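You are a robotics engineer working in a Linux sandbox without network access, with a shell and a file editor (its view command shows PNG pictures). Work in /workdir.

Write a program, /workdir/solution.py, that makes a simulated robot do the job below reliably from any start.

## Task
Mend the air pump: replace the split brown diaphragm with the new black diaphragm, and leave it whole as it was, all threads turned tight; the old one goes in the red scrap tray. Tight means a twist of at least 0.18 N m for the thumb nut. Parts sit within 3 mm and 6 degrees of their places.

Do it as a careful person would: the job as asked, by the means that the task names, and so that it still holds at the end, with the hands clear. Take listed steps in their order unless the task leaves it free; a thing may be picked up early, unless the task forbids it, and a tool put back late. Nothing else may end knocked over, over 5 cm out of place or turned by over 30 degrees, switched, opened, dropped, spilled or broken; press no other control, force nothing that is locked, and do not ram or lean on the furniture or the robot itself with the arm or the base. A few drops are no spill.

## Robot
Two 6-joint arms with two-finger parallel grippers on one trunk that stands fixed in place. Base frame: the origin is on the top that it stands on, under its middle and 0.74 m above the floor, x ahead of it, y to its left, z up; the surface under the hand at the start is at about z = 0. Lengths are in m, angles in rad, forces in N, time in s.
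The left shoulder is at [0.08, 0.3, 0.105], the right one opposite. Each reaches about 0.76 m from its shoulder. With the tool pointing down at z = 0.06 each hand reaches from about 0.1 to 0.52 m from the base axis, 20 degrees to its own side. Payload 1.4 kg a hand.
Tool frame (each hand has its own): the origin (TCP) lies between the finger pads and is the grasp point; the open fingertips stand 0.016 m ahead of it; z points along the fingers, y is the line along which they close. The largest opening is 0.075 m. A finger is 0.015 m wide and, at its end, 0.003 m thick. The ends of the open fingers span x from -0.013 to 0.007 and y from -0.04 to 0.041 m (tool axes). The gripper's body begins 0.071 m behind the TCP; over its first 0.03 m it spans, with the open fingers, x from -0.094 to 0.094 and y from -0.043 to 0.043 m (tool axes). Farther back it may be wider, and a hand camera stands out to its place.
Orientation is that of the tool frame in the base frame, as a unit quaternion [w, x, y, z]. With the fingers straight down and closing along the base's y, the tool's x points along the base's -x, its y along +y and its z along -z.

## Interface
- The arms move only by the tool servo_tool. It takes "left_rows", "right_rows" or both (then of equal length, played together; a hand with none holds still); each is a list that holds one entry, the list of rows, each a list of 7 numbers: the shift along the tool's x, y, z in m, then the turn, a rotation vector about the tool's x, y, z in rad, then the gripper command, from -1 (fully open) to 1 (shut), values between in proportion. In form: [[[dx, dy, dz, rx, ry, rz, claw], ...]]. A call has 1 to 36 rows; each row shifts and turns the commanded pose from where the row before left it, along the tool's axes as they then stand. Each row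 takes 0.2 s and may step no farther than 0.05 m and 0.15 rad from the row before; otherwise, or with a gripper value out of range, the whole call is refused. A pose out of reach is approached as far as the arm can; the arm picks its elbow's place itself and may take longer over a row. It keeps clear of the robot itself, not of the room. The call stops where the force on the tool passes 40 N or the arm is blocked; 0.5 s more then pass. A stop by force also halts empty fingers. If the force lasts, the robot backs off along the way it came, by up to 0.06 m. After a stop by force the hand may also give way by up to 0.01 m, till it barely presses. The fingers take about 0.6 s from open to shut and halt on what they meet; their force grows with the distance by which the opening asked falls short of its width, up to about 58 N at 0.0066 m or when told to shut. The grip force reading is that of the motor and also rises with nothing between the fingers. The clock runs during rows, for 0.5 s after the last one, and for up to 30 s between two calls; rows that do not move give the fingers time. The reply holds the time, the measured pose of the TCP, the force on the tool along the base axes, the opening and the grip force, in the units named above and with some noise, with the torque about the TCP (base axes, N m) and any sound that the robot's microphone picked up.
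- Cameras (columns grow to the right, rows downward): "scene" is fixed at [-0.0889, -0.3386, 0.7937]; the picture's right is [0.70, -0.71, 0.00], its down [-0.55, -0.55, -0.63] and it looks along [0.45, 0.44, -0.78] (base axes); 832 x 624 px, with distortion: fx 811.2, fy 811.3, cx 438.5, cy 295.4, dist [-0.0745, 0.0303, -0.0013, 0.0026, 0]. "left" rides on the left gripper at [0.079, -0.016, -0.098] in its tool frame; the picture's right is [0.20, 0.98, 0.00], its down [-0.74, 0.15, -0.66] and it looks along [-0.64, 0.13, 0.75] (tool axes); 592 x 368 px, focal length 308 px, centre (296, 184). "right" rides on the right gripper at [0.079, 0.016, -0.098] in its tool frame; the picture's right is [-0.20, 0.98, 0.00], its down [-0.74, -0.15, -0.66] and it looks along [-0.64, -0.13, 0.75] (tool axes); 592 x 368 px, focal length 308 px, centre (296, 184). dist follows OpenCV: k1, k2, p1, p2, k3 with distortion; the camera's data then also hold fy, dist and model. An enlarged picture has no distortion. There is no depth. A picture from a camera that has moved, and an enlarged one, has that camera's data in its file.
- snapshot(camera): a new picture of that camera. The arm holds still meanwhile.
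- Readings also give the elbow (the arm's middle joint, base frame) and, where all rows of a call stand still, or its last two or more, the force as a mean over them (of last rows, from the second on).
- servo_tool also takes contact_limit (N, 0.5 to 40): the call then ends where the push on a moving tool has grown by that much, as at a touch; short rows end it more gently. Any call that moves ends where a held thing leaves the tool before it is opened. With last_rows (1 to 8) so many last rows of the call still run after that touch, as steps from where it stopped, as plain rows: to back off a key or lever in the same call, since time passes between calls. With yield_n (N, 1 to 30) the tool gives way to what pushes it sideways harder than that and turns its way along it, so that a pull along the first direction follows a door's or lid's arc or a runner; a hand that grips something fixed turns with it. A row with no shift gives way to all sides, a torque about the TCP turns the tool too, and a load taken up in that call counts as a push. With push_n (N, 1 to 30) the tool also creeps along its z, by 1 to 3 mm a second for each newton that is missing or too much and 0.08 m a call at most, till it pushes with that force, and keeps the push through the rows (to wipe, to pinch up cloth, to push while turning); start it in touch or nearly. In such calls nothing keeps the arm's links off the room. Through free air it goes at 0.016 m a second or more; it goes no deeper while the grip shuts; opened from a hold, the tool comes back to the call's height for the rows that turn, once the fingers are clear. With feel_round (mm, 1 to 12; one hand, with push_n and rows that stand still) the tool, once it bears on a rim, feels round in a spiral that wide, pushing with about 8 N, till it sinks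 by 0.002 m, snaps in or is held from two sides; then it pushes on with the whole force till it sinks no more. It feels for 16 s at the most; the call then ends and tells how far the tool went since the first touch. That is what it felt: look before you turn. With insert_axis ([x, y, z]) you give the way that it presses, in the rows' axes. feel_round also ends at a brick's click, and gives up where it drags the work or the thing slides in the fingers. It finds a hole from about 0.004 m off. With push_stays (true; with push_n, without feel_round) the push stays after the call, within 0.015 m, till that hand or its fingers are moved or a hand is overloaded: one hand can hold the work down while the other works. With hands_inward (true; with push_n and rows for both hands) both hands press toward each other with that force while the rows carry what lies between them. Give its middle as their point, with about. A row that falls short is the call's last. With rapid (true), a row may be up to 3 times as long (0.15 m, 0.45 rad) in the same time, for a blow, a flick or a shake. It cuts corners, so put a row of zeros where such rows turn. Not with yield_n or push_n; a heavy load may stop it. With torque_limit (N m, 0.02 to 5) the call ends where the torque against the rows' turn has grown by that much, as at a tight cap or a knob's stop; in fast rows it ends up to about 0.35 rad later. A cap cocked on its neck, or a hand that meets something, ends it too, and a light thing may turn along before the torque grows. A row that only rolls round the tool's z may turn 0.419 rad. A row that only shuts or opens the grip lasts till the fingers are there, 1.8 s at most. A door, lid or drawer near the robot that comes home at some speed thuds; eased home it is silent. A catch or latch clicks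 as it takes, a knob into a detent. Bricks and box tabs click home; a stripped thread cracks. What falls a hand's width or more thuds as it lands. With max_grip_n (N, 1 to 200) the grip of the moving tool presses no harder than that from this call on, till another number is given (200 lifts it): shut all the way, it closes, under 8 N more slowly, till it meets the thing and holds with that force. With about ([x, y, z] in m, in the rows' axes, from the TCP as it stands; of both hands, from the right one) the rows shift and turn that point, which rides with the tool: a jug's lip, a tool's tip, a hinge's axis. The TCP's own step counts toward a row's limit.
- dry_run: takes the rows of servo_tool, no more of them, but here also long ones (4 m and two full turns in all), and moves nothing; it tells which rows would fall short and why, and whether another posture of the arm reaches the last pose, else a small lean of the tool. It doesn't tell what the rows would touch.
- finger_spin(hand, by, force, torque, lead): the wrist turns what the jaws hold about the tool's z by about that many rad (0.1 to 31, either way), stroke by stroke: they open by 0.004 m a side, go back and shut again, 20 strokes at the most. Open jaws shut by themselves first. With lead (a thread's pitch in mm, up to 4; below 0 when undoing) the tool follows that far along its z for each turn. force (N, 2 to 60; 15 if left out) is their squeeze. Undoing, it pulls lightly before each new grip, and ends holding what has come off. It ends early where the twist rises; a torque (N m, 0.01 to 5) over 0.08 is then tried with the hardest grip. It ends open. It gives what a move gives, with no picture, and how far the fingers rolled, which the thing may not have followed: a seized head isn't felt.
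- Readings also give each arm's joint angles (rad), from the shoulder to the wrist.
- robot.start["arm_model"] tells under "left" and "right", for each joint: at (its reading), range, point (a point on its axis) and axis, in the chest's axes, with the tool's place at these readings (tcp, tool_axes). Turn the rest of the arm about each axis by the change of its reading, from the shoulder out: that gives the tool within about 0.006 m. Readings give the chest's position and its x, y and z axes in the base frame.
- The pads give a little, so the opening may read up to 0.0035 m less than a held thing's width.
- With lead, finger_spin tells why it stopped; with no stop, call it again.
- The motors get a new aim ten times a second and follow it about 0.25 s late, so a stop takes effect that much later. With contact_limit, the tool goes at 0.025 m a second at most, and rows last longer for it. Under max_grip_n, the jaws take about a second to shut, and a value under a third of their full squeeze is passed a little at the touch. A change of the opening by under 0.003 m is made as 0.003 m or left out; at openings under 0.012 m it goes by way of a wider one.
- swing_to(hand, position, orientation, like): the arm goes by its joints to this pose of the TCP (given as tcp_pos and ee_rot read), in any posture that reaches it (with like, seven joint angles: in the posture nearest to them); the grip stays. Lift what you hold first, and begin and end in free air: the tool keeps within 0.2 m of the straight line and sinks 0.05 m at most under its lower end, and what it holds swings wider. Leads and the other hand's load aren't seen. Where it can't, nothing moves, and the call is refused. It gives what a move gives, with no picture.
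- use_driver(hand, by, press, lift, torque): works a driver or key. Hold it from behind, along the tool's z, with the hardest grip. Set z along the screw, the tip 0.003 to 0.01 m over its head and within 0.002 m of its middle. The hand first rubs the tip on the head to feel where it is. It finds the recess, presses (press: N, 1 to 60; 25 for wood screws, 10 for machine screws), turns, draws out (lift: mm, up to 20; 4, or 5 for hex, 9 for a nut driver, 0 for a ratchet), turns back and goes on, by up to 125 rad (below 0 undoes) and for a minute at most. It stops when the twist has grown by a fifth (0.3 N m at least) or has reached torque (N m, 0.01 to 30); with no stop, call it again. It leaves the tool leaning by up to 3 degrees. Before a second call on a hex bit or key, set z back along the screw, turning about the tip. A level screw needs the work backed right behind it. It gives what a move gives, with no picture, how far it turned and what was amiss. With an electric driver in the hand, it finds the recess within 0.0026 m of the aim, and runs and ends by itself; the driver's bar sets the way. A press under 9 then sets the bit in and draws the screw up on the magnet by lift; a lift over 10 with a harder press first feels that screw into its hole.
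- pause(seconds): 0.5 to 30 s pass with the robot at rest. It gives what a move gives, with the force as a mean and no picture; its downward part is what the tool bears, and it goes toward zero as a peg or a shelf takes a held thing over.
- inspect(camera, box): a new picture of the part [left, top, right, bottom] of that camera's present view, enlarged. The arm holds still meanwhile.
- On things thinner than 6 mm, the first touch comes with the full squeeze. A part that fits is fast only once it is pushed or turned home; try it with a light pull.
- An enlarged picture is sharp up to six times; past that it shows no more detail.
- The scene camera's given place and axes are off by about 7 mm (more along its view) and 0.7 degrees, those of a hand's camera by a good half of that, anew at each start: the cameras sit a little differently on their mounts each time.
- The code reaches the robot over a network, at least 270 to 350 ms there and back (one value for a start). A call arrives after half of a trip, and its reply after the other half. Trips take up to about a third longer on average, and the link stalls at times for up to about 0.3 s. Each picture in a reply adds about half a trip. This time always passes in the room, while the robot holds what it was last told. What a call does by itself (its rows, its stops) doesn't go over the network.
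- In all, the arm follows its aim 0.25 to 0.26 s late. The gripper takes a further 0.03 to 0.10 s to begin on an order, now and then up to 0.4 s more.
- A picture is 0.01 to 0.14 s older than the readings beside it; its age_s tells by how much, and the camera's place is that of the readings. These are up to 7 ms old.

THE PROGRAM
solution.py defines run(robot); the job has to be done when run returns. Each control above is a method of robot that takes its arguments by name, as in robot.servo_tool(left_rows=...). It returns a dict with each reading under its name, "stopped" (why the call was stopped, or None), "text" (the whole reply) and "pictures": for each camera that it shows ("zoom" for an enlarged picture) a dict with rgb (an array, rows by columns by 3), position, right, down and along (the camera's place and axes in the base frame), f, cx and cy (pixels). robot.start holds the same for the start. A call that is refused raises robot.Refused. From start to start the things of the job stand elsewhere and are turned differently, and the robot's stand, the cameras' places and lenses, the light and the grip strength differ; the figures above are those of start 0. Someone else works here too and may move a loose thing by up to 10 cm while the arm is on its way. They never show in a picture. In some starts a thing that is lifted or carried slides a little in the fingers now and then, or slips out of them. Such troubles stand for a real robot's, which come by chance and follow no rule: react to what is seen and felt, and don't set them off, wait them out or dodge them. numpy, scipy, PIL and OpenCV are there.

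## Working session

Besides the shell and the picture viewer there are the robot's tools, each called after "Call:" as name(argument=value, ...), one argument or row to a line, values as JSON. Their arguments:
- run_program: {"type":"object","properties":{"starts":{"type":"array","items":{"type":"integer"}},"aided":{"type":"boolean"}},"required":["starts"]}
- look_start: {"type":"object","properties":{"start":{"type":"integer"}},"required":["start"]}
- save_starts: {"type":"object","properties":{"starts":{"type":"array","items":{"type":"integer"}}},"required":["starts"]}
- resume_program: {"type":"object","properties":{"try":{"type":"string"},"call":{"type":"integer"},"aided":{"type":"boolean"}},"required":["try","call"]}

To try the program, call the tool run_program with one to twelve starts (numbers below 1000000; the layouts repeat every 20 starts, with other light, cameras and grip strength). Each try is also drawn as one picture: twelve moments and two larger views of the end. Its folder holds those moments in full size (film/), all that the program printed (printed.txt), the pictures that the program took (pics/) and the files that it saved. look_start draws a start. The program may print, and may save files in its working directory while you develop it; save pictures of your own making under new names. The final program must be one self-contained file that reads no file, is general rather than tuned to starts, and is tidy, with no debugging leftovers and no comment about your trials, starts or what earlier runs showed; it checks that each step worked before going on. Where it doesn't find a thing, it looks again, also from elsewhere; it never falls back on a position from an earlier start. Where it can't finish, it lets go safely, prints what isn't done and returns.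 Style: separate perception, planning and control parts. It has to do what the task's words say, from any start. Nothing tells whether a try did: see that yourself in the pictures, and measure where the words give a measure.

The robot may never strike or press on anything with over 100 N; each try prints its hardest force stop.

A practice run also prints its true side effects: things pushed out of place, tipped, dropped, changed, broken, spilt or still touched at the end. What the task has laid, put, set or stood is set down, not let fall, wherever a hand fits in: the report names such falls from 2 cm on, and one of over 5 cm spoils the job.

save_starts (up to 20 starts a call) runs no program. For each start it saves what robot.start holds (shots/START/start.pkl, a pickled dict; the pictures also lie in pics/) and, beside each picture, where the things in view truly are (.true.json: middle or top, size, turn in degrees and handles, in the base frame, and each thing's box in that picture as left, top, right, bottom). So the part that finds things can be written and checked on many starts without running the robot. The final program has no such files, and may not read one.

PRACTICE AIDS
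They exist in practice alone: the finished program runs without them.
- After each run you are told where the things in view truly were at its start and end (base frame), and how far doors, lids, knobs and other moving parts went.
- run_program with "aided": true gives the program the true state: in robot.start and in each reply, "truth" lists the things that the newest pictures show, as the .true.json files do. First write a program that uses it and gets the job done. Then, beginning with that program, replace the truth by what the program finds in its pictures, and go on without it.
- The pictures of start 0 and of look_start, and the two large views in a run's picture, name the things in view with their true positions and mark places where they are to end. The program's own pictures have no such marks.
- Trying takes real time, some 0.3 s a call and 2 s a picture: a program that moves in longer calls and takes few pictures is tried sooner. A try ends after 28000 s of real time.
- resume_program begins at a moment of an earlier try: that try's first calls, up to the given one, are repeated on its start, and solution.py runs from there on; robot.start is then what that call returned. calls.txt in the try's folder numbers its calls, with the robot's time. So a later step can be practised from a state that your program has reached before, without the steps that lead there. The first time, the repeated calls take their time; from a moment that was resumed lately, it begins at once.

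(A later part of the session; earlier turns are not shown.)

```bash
        return choose(hand, hand.load, hand.grasp, goal.options, goal.rise, self.bench.board, self.obstacles())

    def bring(self, part, goal_for):
        """Takes a part, if it is not yet held, and sets it down at a goal."""
        if not self.holder(part):
            plan = self.plan(part, goal_for)
            if plan is None:
                raise Trouble(f"no hand can move the {part.name}")
            self.pick(part, plan)
        hand = self.holder(part)
        goal = goal_for(hand, hand.grasp)
        reach = self.reach_for(hand, goal)
        if reach is None:
            raise Trouble(f"the {hand.side} hand has no place for the {part.name}")
        self.set_down(hand, reach, goal.rise)

    def park(self, part, shared=False):
        goals = {hand: parking_goal(self.bench, part, self.hands if shared else [hand]) for hand in self.hands}
        self.bring(part, lambda hand, grasp: goals[hand] if part.period else righting_goal(goals[hand], part, grasp))

    def fetch(self, part, goal_of):
        """Gets a part into a hand that can take it to a goal, by way of the other hand if need be."""
        for _ in range(12):
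            hand, goal = self.holder(part), goal_of(self.bench, part)
            if hand:
                reach = self.reach_for(hand, goal)
                if reach:
                    return hand, reach, goal.rise
                self.park(part, shared=True)
            elif part.sits is None and not part.period and not part.examined:
                self.examine(part)
            elif not part.period and not is_upright(self.bench.pose_of(part)):
                self.stand_up(part)
            elif plan := self.plan(part, lambda hand, grasp: goal):
                self.pick(part, plan)
            else:
                self.park(part, shared=True)
        raise Trouble(f"no hand can bring the {part.name} to its place")

    def line_up(self, hand, part, reach):
        """Holds the load just over its pins, and measures both; returns its seat in the pump's frame."""
        bench = self.bench
        seat = inv(bench.pump.pose) @ reach.pose
        for height in np.unique([max(part.kind.rise, part.kind.entry + 0.02), part.kind.entry + 0.012])[::-1]:
            tool = raised(bench.pump.pose @ seat, height) @ inv(hand.grasp)
            if height > part.kind.entry + 0.015:
                self.travel(hand, tool if hand.room(tool) > 0 else raised(reach.tool, part.kind.rise), 2 * MM)
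            else:
                hand.move(tool, 1.5 * MM, 6 * MM)
            pins = apply(bench.pump.pose @ seat, part.kind.footprint + UP * part.kind.entry)
            self.confirm(self.check_hold(hand, pins), bench.pump)
        return seat

    def engage(self, hand, part, reach):
        """Sets the load on its pins, trying again beside the spot till it is seen to sink onto them."""
        seat, entry, pressed, touched = self.line_up(hand, part, reach), part.kind.entry, 0.0, False
        for _ in range(10):
            goal = self.bench.pump.pose @ seat
            off = difference(goal, part.pose)
            if off[2] < entry - 2 * MM and norm(off[:2]) < 2.5 * MM:
                return goal
            astray = norm(off[:2]) + abs(off[5]) * part.kind.footprint[:, 0].max() * 0.5 * bool(part.period)
            over = off[2] < entry + 5 * MM
            depth = entry - 4.5 * MM if over and (astray < 2 * MM or touched) else entry + 2.5 * MM
            top = max(entry + 5 * MM, off[2]) + pressed
            legs = [] if over and astray < 0.6 * MM and not touched else [[raised(goal, top) @ inv(hand.grasp)]]
            last = legs[0][0] if legs else hand.pose
            legs.append(between(last, raised(last, depth + pressed - (top if legs else off[2])), 1.2 * MM, 0.1))
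            hand.send(hand.rows_along(legs))
            touched = depth < entry
            self.check_hold(hand) if touched and off[2] < entry + 1 * MM else hand.look(self.bench.board)
            pressed = max(0.0, part.pose[2, 3] - goal[2, 3] - depth) if touched else 0.0
        hand.move(raised(hand.pose, 0.015))
        raise Trouble(f"the {part.name} does not go onto its pins")

    def let_go(self, hand, part):
        """Leaves the load on the pump."""
        hand.open(part.kind.width + PLAY)
        part.sits = part.seat
        hand.move(raised(hand.pose, 0.03))
        self.measure(self.views(hand, apply(self.bench.pose_of(part), edge_points(part.shapes))), part)
E
cat > src/60_job.py <<'E'


# ======================================================================================
# Control: the job
# ======================================================================================

PITCH = 1 * MM
THREAD = 6 * MM  # how far a nut goes up before it is free
TIGHT = 0.18


def lift_of(part):
    """How far above its seat a part sits."""
    return part.sits[2, 3] - part.seat[2, 3]


def is_seated(part):
    if part.sits is None:
        return False
    off = difference(part.seat, part.sits)
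    return norm(off[:3]) < 2.2 * MM and tilt_of(part.sits) < 7 * DEG and (not part.period or abs(off[5]) < 3 * DEG)


class Job(Handling):

    def __init__(self, robot):
        super().__init__(robot)
        self.undone = {}

    def steps(self):
        bench = self.bench
        return ([(f"take off the {nut.name}", partial(self.take_off_nut, nut)) for nut in bench.nuts]
                + [("take off the cover", self.take_off_cover),
                   ("take out the lever", partial(self.set_aside, bench.lever)),
                   ("pull off the old diaphragm and put it in the scrap tray", self.scrap_old),
                   ("push on the new diaphragm", self.fit_new),
                   ("put back the lever", partial(self.put_back, bench.lever)),
                   ("put back the cover", partial(self.put_back, bench.cover))]
                + [(f"screw on and tighten the {nut.name}", partial(self.fit_nut, nut)) for nut in bench.nuts]
                + [("check the pump", self.inspect)])

    def survey(self):
        """Finds the board, and on it the pump, the tray and the new diaphragm."""
        if self.bench is None:
            self.overview()
        self.find_lost()
        self.visit(self.bench.pump)

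    def set_aside(self, part):
        """Sees to it that a part is off the pump and lies in a free place."""
        if self.holder(part) or part.sits is not None:
            return self.park(part)
        if not part.period and not part.examined:
            self.examine(part)
        if parking_cost(self.bench, part, part.pose, ground_plan(self.bench, part)) == np.inf:
            self.park(part) if part.period or is_upright(part.pose) else self.stand_up(part)

    def strokes(self, nut, clockwise):
        """Stands the open fingers round the nut, ready for a stroke, over and over; yields the hand and its plan."""
        bench = self.bench
        plan = plan_strokes(self.hands, nut, bench, self.obstacles(nut), self.current)
        hand, start = plan.arm, plan.high if clockwise else plan.low
        self.use(hand)
        if norm(apply(hand.pose @ plan.grasp, ZERO) - bench.pose_of(nut)[:3, 3]) > 8 * MM:
            headings = np.linspace(plan.low, plan.high, 9)
            tools = [plan.tool(bench.pose_of(nut), heading) for heading in headings]
            self.approach(hand, nut, min(tools, key=lambda tool: awkwardness(hand, tool, bench.board)))
        while True:
            pivot = bench.pose_of(nut)[:3, 3]
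            middle = (plan.low + plan.high) / 2
            hand.turn(pivot, start - middle - wrap(yaw_of(hand.pose @ plan.grasp) - middle))
            hand.move(plan.tool(bench.pose_of(nut), start), 2 * MM)
            self.measure(self.views(hand), nut)
            tool = plan.tool(flat(*(bench.pump.pose @ nut.seat)[:2, 3], bench.pose_of(nut)[2, 3]), start)
            if norm(difference(hand.pose, tool)[:3]) > 1.2 * MM:
                hand.move(tool, 1.5 * MM)
            yield hand, plan
            hand.open(nut.kind.width + PLAY)

    def unscrew(self, nut):
        bench = self.bench
        for hand, plan in islice(self.strokes(nut, clockwise=False), 45):
            turned, span = self.undone.get(nut, 0.0), plan.high - plan.low
            pivot, seated = bench.pose_of(nut)[:3, 3], lift_of(nut) < 1 * MM
            self.grip(hand, nut, 58 if seated else nut.kind.grip)
            if seated and turned != span:
                self.twist(hand, pivot, np.arange(1, 5) * 8 * DEG)
                span -= 32 * DEG
            hand.turn(pivot, span, PITCH * span / (2 * np.pi))
            self.undone[nut] = turned + span
            if self.undone[nut] * PITCH / (2 * np.pi) > THREAD + 0.3 * MM and lift_of(nut) > THREAD - 1.5 * MM:
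                if self.lift_nut(hand, nut):
                    return
        raise Trouble(f"the {nut.name} does not come off")

    def lift_nut(self, hand, nut):
        """Draws the nut off its stud, unless the pump comes up with it."""
        bench, start, sits = self.bench, hand.pose, nut.sits
        position = (bench.pump.pose @ nut.seat)[:3, 3] + UP * THREAD
        self.take(hand, nut, flat(*position, yaw_of(start) + np.pi))
        hand.move(raised(start, 9 * MM), step=3 * MM)
        view = self.check_hold(hand)[0]
        if pump_stays_down(view, bench, nut):
            hand.move(raised(start, 0.018))
            return True
        hand.move(start, step=3 * MM)
        hand.load, nut.sits = None, sits
        return False

    def twist(self, hand, pivot, angles, enough=np.inf):
        """Turns the gripped nut slowly while pressing the pump down; returns the greatest twist that was felt."""
        start, point, felt = hand.read, apply(inv(hand.pose), pivot), 0.0
        hand.exert(-11 * UP, point, start)
        for angle in angles:
            hand.exert(-11 * UP, point, about(apply(start, point), UP * angle) @ start)
            felt = max(felt, -np.sign(angle) * hand.reading("wrist_torque")[2])
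            if felt > enough:
                break
        hand.relax()
        return felt

    def take_off_nut(self, nut):
        if nut.sits is not None:
            self.unscrew(nut)
        self.set_aside(nut)

    def take_off_cover(self):
        """With the cover off it shows which end of the pump is which."""
        bench = self.bench
        self.set_aside(bench.cover)
        hand = self.nearest_hand(bench.pump.pose[:3, 3])
        self.use(hand)
        self.travel(hand, two_sides(vantages(hand, bench.pump.pose[:3, 3], bench.board, self.obstacles()))[0])
        judges = judges_of(self.views(hand), bench.pump, bench)
        same, other = (Sighting(judges, bench.pump.pose @ flat(yaw=yaw)) for yaw in (0, np.pi))
        if best_of([same, other]) is other:
            bench.turn_round()
        self.measure([judges[0].view], bench.lever)

    def fits_both(self, hold, pull):
        """Asks the robot whether the two arms get to these poses, one after the other, without meeting."""
        ways = []
        for hand, tool in ((hold.arm, hold.tool), (pull.arm, pull.pick.tool)):
            swing = hand.swing(hand.pose, raised(tool, 0.05))
            poses = [swing[int(k)] for k in np.linspace(0, len(swing) - 1, 9)[1:]] + between(swing[-1], tool, 0.02, 1)
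            ways.append(hand.rows([hand.error.read(pose) for pose in poses], limits=(1, 3)))
        rows = {f"{hold.arm.side}_rows": [ways[0] + hold.arm.still(len(ways[1]))],
                f"{pull.arm.side}_rows": [pull.arm.still(len(ways[0])) + ways[1]]}
        return "short" not in self.robot.dry_run(**rows)["text"]

    def hold_down(self, hold):
        hand, pump = hold.arm, self.bench.pump
        relation = inv(pump.pose) @ hold.tool
        hand.shut(10)
        self.travel(hand, raised(hold.tool, 0.05))
        for height in (0.018, 5 * MM):
            views = self.views(hand)
            if Likeness(views[0], pump, [])(pump.pose)[1] > 0.4:
                self.confirm(views, pump)
            hand.move(raised(pump.pose @ relation, height), 2 * MM)
        hand.look(self.bench.board)
        hand.move(raised(pump.pose @ relation, 3 * MM), 1.5 * MM)
        hand.sink(5 * MM, 2 * MM)
        hand.exert(-5 * UP, UP * FINGERTIP)

    def pull_off(self):
        """One hand holds the chassis down while the other pulls the diaphragm off its boss."""
        bench, old = self.bench, self.bench.old
        for hand in self.hands:
            if not hand.calibrated:
                self.use(hand)
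                self.travel(hand, two_sides(vantages(hand, look_spot(hand, bench.pump), bench.board, self.obstacles()))[0])
                hand.look(bench.board)
        for hand in self.hands:
            self.rest(hand)
            hand.open(old.kind.width + PLAY)
        hold, pull = next((pair for pair in islice(plan_pulls(self.hands, bench), 80) if self.fits_both(*pair)), (None, None))
        if hold is None:
            raise Trouble("the two hands find no room at the pump")
        holder, puller = hold.arm, pull.arm
        spin, before = inv(bench.pose_of(old)) @ pull.pick.pose, bench.pump.pose
        self.hold_down(hold)
        self.current = puller
        self.approach(puller, old, bench.pump.pose @ inv(before) @ pull.pick.tool)
        self.grip(puller, old, 45)
        pose, start, held = bench.pose_of(old) @ spin, puller.read, holder.read
        puller.heard = ""
        for force in range(6, 27, 2):
            holder.exert(-np.clip(hold.press_for(force) + 5, 10, 28) * UP, UP * FINGERTIP, held)
            puller.exert(force * UP, apply(inv(start), puller.error.read(pose)[:3, 3]) * [0, 0, 0] + UP * 0.01, start)
            if "pop" in puller.heard or puller.read[2, 3] - start[2, 3] > 7 * MM:
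                break
        if "pop" not in puller.heard:
            puller.exert(at=start)
            raise Trouble("the old diaphragm does not come off")
        puller.relax()
        self.take(puller, old, puller.pose @ inv(puller.error.true(start)) @ pose)
        holder.relax()
        puller.move(raised(puller.error.true(start), 0.045))
        self.rest(puller)
        holder.move(raised(holder.pose, 0.03))
        self.rest(holder)
        holder.open(OPEN)

    def scrap_old(self):
        bench, old = self.bench, self.bench.old
        if old.sits is not None:
            self.pull_off()
        if self.holder(old) or not lies_in_tray(bench, old):
            self.set_down(*self.fetch(old, tray_goal))
        if not lies_in_tray(bench, old):
            raise Trouble("the old diaphragm is not in the tray")

    def push_home(self, hand, part):
        """Presses on the diaphragm, ever harder, till it snaps on."""
        start, hand.heard = hand.read, ""
        point = apply(inv(hand.pose), part.pose[:3, 3])
        for force in range(8, 31, 3):
            hand.exert(-force * UP, point, start)
            if "snap" in hand.heard or start[2, 3] - hand.read[2, 3] > 7 * MM:
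                break
        hand.relax()

    def fit_new(self):
        new = self.bench.new
        if not is_seated(new):
            hand, reach, _ = self.fetch(new, seat_goal)
            self.engage(hand, new, reach)
            hand.shut(50)
            self.push_home(hand, new)
            self.let_go(hand, new)
        if not is_seated(new):
            raise Trouble("the new diaphragm is not home on its boss")

    def put_back(self, part):
        if not is_seated(part):
            hand, reach, _ = self.fetch(part, seat_goal)
            goal = self.engage(hand, part, reach)
            hand.sink(part.pose[2, 3] - goal[2, 3] + 2 * MM, 2 * MM)
            self.let_go(hand, part)
        if not is_seated(part):
            raise Trouble(f"the {part.name} does not sit in its place")

    def start_nut(self, nut):
        """Sets the nut on its stud and gives it as much of a turn as this grasp allows."""
        hand, reach, _ = self.fetch(nut, seat_goal)
        pivot = self.engage(hand, nut, reach)[:3, 3]
        angles = list(takewhile(lambda angle: hand.room(about(pivot, UP * angle) @ hand.pose) > 0, -np.arange(1, 13) * 15 * DEG))
        if angles:
            hand.turn(pivot, angles[-1], PITCH * angles[-1] / (2 * np.pi), torque_limit=0.15)
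        hand.open(nut.kind.width + PLAY)
        nut.sits = raised(nut.seat, THREAD)

    def fit_nut(self, nut):
        bench, idle, snug = self.bench, [], False
        if nut.sits is None:
            self.start_nut(nut)
        for hand, plan in islice(self.strokes(nut, clockwise=True), 45):
            pivot, span = bench.pose_of(nut)[:3, 3], plan.high - plan.low
            if snug and lift_of(nut) < 1.2 * MM:
                self.grip(hand, nut, 58)
                friction = np.median(idle) if idle else 0.06
                twist = self.twist(hand, pivot, -np.arange(2, 22) * 3 * DEG, friction + TIGHT + 0.1) - friction
                if twist > TIGHT + 0.05:
                    hand.open(nut.kind.width + PLAY)
                    return hand.move(raised(hand.pose, 0.025))
                snug = twist > 0.08
            else:
                self.grip(hand, nut, nut.kind.grip)
                snug = bool(hand.turn(pivot, -span, -PITCH * span / (2 * np.pi), torque_limit=0.15))
                idle += [hand.reading("wrist_torque")[2]] * (not snug and lift_of(nut) > 1.5 * MM)
        raise Trouble(f"the {nut.name} does not get tight")

    def inspect(self):
        for part in (*self.bench.nuts, self.bench.cover):
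            self.visit(part)
            if not is_seated(part):
                raise Trouble(f"the {part.name} does not sit in its place")

    def make_safe(self, trouble):
        """Takes all force off the work, lets go of what cannot be carried and lifts the hands clear."""
        for hand in self.hands:
            hand.relax()
        lost = trouble.part if isinstance(trouble, Lost) else None
        for hand in sorted(self.hands, key=lambda hand: hand is not self.current):
            if hand.load is lost:
                hand.load = None
            if hand.claw == 1 and not hand.load and hand.gap > 6 * MM:
                hand.open(hand.gap + PLAY)
            clear = lifted(hand, hand.body, raised(hand.pose, 0), CRUISE)
            if clear is not None and clear[2, 3] > hand.pose[2, 3] + 5 * MM:
                hand.send(hand.rows_along([between(hand.pose, clear, 0.01, 0.1)]))
        if lost:
            lost.pose, lost.sits, lost.lost = self.bench.pose_of(lost), None, True

    def attempt(self, step):
        """Tries a step till it has worked, finding again what has gone astray."""
        trouble = None
        for _ in range(8):
            try:
                if trouble:
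                    self.make_safe(trouble)
                    self.find_lost()
                return step()
            except Trouble as caught:
                trouble = caught
                print(f"Trouble: {trouble}.")
        raise trouble

    def finish(self):
        for hand in self.hands:
            if hand.load:
                self.attempt(partial(self.park, hand.load))
        for hand in self.hands:
            self.rest(hand)


def run(robot):
    job = Job(robot)
    job.attempt(job.survey)
    steps = job.steps()
    try:
        while steps:
            job.attempt(steps[0][1])
            steps.pop(0)
    except Trouble as trouble:
        job.make_safe(trouble)
        print(f"Not done: {'; '.join(name for name, _ in steps)}.")
    job.finish()
E
python3 - <<'E'
p='/workdir/src/00_head.py'; s=open(p).read()
s=s.replace("import cache, cached_property","import cache, cached_property, partial").replace("islice, product","islice, product, takewhile")
open(p,'w').write(s)
p='/workdir/src/30_parts.py'; s=open(p).read()
s=s.replace('''    def resting(self''','''    def place(self, pose):
        """Takes a new pose, or among those that look the same the one that is turned least from the last."""
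        if self.period:
            pose = pose @ flat(yaw=-self.period * np.round(wrap(yaw_of(pose) - yaw_of(self.pose)) / self.period))
        self.pose, self.sits, self.lost = pose, None, False

    def resting(self''')
s=s.replace('''    def things(self''','''    def turn_round(self):
        """Takes the pump's other end for the one with the coil."""
        self.pump.pose = self.pump.pose @ flat(yaw=np.pi)
        for part in (*self.nuts, self.cover):
            part.seat = flat(yaw=np.pi) @ part.seat

    def things(self''')
open(p,'w').write(s)
p='/workdir/src/32_find.py'; s=open(p).read()
s+='''

def pump_stays_down(view, bench, nut):
    """Whether the pump stands as it did, rather than hanging by one end from a nut that is being lifted."""
    pose, side = bench.pump.pose, np.sign(nut.seat[0, 3])
    hanging = pose @ about(np.array([-side * 0.078, 0, 0]), [0, -side * 0.06, 0])
    down, up = (Fit([view], bench.pump.shapes, guess, [1 * MM] * 2 + [0] * 3 + [0.005], placed(nut.shapes, nut.pose))
                for guess in (pose, hanging))
    return down.found > up.found


def covers(view, part, footprint, bench):
    """Whether a part's colour shows on a patch of the board where nothing is known to be."""
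    known = view.mask(edge_points([shape], 0.012) for shape in bench.others())
    patch = (view.mask([footprint]) > 0) & (known == 0) & (view.covered == 0)
    return patch.sum() > 50 and view.match(next(iter(part.patches)))[patch].mean() > 0.15


def lies_in_tray(bench, part):
    middle = apply(inv(bench.tray.pose) @ part.pose, part.kind.pinch)
    return part.sits is None and np.abs(middle[:2]).max() < 0.035 and middle[2] < 0.022
'''
open(p,'w').write(s)
p='/workdir/src/45_plan.py'; s=open(p).read()
s=s.replace('''def grasp_of(''','''def two_sides(tools):
    """The best of these vantages, and the best one that looks from another side."""
    if not tools:
        raise Trouble("a place is out of the hand's sight")
    return tools[:1] + [tool for tool in tools if tool[:2, 0] @ tools[0][:2, 0] < 0.3][:1]


def corner_vantages(arm, board):
    """Poses from which the hand's camera sees the grid together with the board's end on the arm's side."""
    end = np.sign(apply(inv(board), arm.base)[0])
    for inset, turn in ((0.02, 55), (0.06, 30), (0.0, 85), (0.1, 10)):
        tool = board @ pointing_down([end * (BOARD_HALF[0] - inset), -0.03, 0], (90 + end * turn) * DEG)
        tool = lifted(arm, gripper(arm.side, 75), tool, CRUISE + 0.015)
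        if tool is not None:
            yield tool


def look_spot(arm, part):
    """The point nearest to a part that the arm reaches with ease."""
    way = (part.pose[:3, 3] - arm.base) * [1, 1, 0]
    return arm.base + unit(way) * min(norm(way), 0.42)


def grasp_of(''',1)
open(p,'w').write(s)
E
cat > dev/80_dev.py <<'E'


# ---------------------------------------------------------------- dev only
import pickle, time, os, sys, traceback
np.set_printoptions(precision=2, suppress=True, linewidth=200)
SC=np.array([1e3,1e3,1e3,57.3,57.3,57.3])
def pad(): print('.'+' '*2500+'.')
def ypr(T): return np.round(Rotation.from_matrix(T[:3,:3]@np.diag([-1.,1,-1])).as_euler('ZYX',degrees=True),1)
def ps(T): return f"({T[0,3]*1e3:.1f},{T[1,3]*1e3:.1f},{T[2,3]*1e3:.1f}) y{yaw_of(T)/DEG:.1f} t{tilt_of(T)/DEG:.1f}"
class G: n=0; t=0; depth=0; truth=None; events=[]; t0=time.time(); out=open('trace.txt','w'); last=None
def say(*a): print(f"{G.n:4d} {'  '*G.depth}"+' '.join(str(x) for x in a),file=G.out,flush=True)
def extra(r): return [l[:160] for l in r['text'].split('\n') if not l.startswith(('left_','right_','time','chest','left joints','right joints'))]
class Counting:
    def __init__(s,robot): s.__dict__.update(robot=robot,start=robot.start,Refused=robot.Refused)
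    def __getattr__(s,k):
        f=getattr(s.robot,k)
        def g(*a,**kw):
            G.n+=1; r=f(*a,**kw); G.last=r
            if k=='servo_tool':
                side='left' if 'left_rows' in kw else 'right'; x=extra(r)
                say(f"> {side[0]} {len(kw[side+'_rows'][0])}r",*[f'{a}={b}' for a,b in kw.items() if 'rows' not in a],np.round(np.array(r[side+'_tcp_pos'])*1e3,1),'F',np.array(r[side+'_ft_force']),'Mz',r[side+'_wrist_torque'][2],'gap',round(r[side+'_finger_gap']*1e3,1),r['stopped'] or '',x or '')
            elif k=='dry_run': say('> dry',r['text'][:110])
            if r.get('truth'): G.truth=r['truth']
            return r
        return g
def desc(x):
    if isinstance(x,Part): return x.name
    if isinstance(x,Hand): return x.side
    if isinstance(x,np.ndarray) and x.shape==(4,4): return ps(x)
    if isinstance(x,Sighting): return f"L{x.likeness:.2f} S{x.support:.2f} n{x.found:.0f} v{x.shown:.2f} {'' if x.good else 'BAD '}{ps(x.pose)}"
    if isinstance(x,(bool,float,int,str,type(None),np.floating,np.bool_)): return str(x)[:8]
    if isinstance(x,Reach): return f'reach c{x.cost:.1f} {ps(x.pose)} tool{ypr(x.tool)}'
    if isinstance(x,Transfer): return f'transfer {x.arm.side} c{x.cost:.1f} {desc(x.pick)}'
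    if isinstance(x,Strokes): return f'strokes {x.arm.side} c{x.cost:.1f} {x.low/DEG:.0f}..{x.high/DEG:.0f} lean{np.arccos(-x.grasp[2,2])/DEG:.0f}'
    if isinstance(x,Hold): return f'hold {x.arm.side} {x.spot*1e3} {ypr(x.tool)}'
    return ''
def trace(owner,name,enter=True):
    f=globals()[name] if owner is None else getattr(owner,name)
    def g(*a,**k):
        args=' '.join(d for d in map(desc,a) if d); t=time.process_time()
        if enter: say(name,args)
        G.depth+=1
        try: r=f(*a,**k)
        finally: G.depth-=1
        if not enter or desc(r) not in('','None'): say('=' if enter else name,'' if enter else args,'->',desc(r),f'[{time.process_time()-t:.1f}s]' if time.process_time()-t>1 else '')
        return r
    globals().__setitem__(name,g) if owner is None else setattr(owner,name,g)
for n in 'calibrate find_lost visit examine approach pick set_down stand_up park fetch line_up engage let_go unscrew lift_nut twist hold_down pull_off push_home start_nut make_safe'.split():
    trace(next(c for c in (Station,Handling,Job) if n in c.__dict__),n)
for n in 'search sight_seated sight_held plan_strokes plan_transfer pump_stays_down count_squares'.split(): trace(None,n,False)
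trace(Handling,'reach_for',False); trace(Job,'fits_both',False)
def tag(v): v.n=G.n; return v
def vmeta(v): return dict(n=v.n,f=v.f,centre=v.centre,given=v.given,pose=v.pose,grey=v.grey,registered=v.registered,covered=cv2.imencode('.png',v.covered)[1],tool=getattr(v,'tool',None))
def snap(bench): return dict(board=bench.board,parts=[dict(pose=p.pose,sits=p.sits,seat=p.seat,lost=p.lost,examined=p.examined) for p in bench.parts])
def record(kind,views,part,bench,**more):
    with open('events.pkl','ab') as f: pickle.dump(dict(kind=kind,views=[vmeta(v) for v in views],part=part.name,bench=bench and snap(bench),truth=G.truth,**more),f)
_look,_close,_over,_confirm,_search,_seated,_held,_mount=Hand.look,Hand.close_up,Station.overview,Station.confirm,search,sight_seated,sight_held,fit_mount
def look(h,board):
    before=h.pose; v=tag(_look(h,board)); say('look',h.side,'' if v.registered else 'UNREG',np.round(v.tool[:3,3]*1e3,1),ypr(v.tool),'innov',np.round(difference(before,v.tool)*SC,1),'grey',v.grey); return v
def overview(s): v=tag(_over(s)); say('overview',v.registered,ps(s.bench.board),v.grey); return v
def confirm(s,views,part):
    record('confirm',views,part,s.bench); x=Sighting(judges_of(views,part,s.bench),part.pose); say('confirm',part.name,desc(x),'d',np.round(difference(part.pose,x.pose)*SC,1)[[0,1,5]]); return _confirm(s,views,part)
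def search(views,part,bench): record('search',views,part,bench); return _search(views,part,bench)
def sight_seated(views,part,bench):
    record('seated',views,part,bench); r=_seated(views,part,bench)
    if r: say('  off seat',np.round(difference(part.seat,inv(bench.pump.pose)@r.pose)*SC,1))
    return r
def sight_held(views,part,tool,grasp):
    record('held',views,part,None,tool=tool,grasp=grasp); r=_held(views,part,tool,grasp); say('  slid',np.round(difference(np.eye(4),inv(tool)@r.pose)*SC,1)); return r
def fit_mount(views,given): r=_mount(views,given); say('mount',r[0][:3,3]*1e3,given[:3,3]*1e3,round(r[1],2)); return r
Hand.look,Hand.close_up,Station.overview,Station.confirm=look,(lambda h,v,p: tag(_close(h,v,p))),overview,confirm
def checkpoint(job,k):
    robot=job.robot; job.robot=None
    for h in job.hands: h.robot=None; h.reply={a:b for a,b in h.reply.items() if a!='pictures'}
    pickle.dump((G.n,job),open(f'step{k}.ck','wb')); job.robot=robot
    for h in job.hands: h.robot=robot
def main(robot,resume=None,stop=99,hook=None):
    robot=Counting(robot); k=0
    try:
        if resume:
            G.n,job=load(resume); job.robot=robot; k=int(resume.split('step')[1][:-3])
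            for h in job.hands: h.robot=robot
        else: job=Job(robot); job.attempt(job.survey)
        steps=job.steps()
        try:
            while k<min(len(steps),stop):
                checkpoint(job,k); say('=== STEP',k,steps[k][0],f'real {time.time()-G.t0:.0f}s cpu {time.process_time():.0f}s'); job.attempt(steps[k][1]); k+=1
            checkpoint(job,k)
        except Trouble as trouble: say('GAVE UP',trouble); print('GAVE UP at',k); job.make_safe(trouble)
        job.finish(); say('=== END',k,f'real {time.time()-G.t0:.0f}s cpu {time.process_time():.0f}s')
    except Exception: say('CRASH',traceback.format_exc()); print('CRASH')
    pad()
_print=print
def print(*a,**k):
    if 'file' not in k and a and str(a[0]).startswith('Trouble'): say('!!!',*a)
    _print(*a,**k)
def load(path):
    class U(pickle.Unpickler):
        def find_class(s,m,n): return globals()[n] if n in globals() and not m.startswith(('numpy','builtins','functools')) else super().find_class(m,n)
    return U(open(path,'rb')).load()
E
cat > dev/full.py <<'E'
def run(robot): main(robot)
E
cat > tr.sh <<'E'
#!/bin/bash
# tr.sh run-prefix [from-call [to-call]] : trace without servo lines unless V=1
d=$(ls -d /workdir/runs/${1}* | tail -1); echo $d
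awk -v a=${2:-0} -v b=${3:-99999} '($1+0>=a && $1+0<=b) || $1!~/^[0-9]/' $d/trace.txt | { if [ -z "$V" ]; then grep -v '^ *[0-9]* *> '; else cat; fi; } | { if [ -z "$L" ]; then grep -v '^ *[0-9]* *look [lr][a-z]*  '; else cat; fi; } | sed 's/\([^ ]\)  */\1 /g; s/\[ /[/g; s/ \]/]/g' | cut -c1-${W:-170}
E
chmod +x tr.sh; ./build.sh dev/full.py; python3 -m pyflakes solution.py 2>/dev/null | head
```

```text
2371 solution.py
```

```bash
cd /workdir && ls && wc -l src/* dev/*.py
```

```text
build.sh
ck
dev
exp.py
kin.py
lg.py
lib0.py
lib1.py
mg.py
mont.py
off.py
pics
pr.sh
rect.py
runs
shots
solution.py
src
start0
summ.py
t1.py
t10.py
t11.py
t12.py
t13.py
t14.py
t15.py
t16.py
t17.py
t18.py
t19.py
t2.py
t20.py
t21.py
t22.py
t23.py
t24.py
t25.py
t26.py
t27.py
t28.py
t29.py
t3.py
t30.py
t31.py
t32.py
t33.py
t34.py
t4.py
t5.py
t6.py
t7.py
t8.py
t9.py
tr.sh
v
vis0.py
vis1.py
   110 src/00_head.py
   225 src/10_view.py
   154 src/20_shapes.py
    41 src/22_board.py
    43 src/25_fingers.py
   156 src/30_parts.py
   168 src/32_find.py
   148 src/40_kin.py
    96 src/42_clear.py
   190 src/45_plan.py
   104 src/47_two.py
   168 src/50_hand.py
   155 src/55_station.py
   183 src/57_skills.py
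   329 src/60_job.py
   100 dev/80_dev.py
    22 dev/e1.py
    27 dev/e10.py
    26 dev/e11.py
    14 dev/e12.py
    20 dev/e13.py
    24 dev/e14.py
    15 dev/e15.py
    23 dev/e16.py
    26 dev/e17.py
    14 dev/e18.py
    13 dev/e19.py
    27 dev/e2.py
    14 dev/e20.py
    22 dev/e3.py
    25 dev/e4.py
    14 dev/e5.py
     9 dev/e6.py
    31 dev/e7.py
    21 dev/e8.py
    17 dev/e9.py
     1 dev/full.py
  2775 total
```

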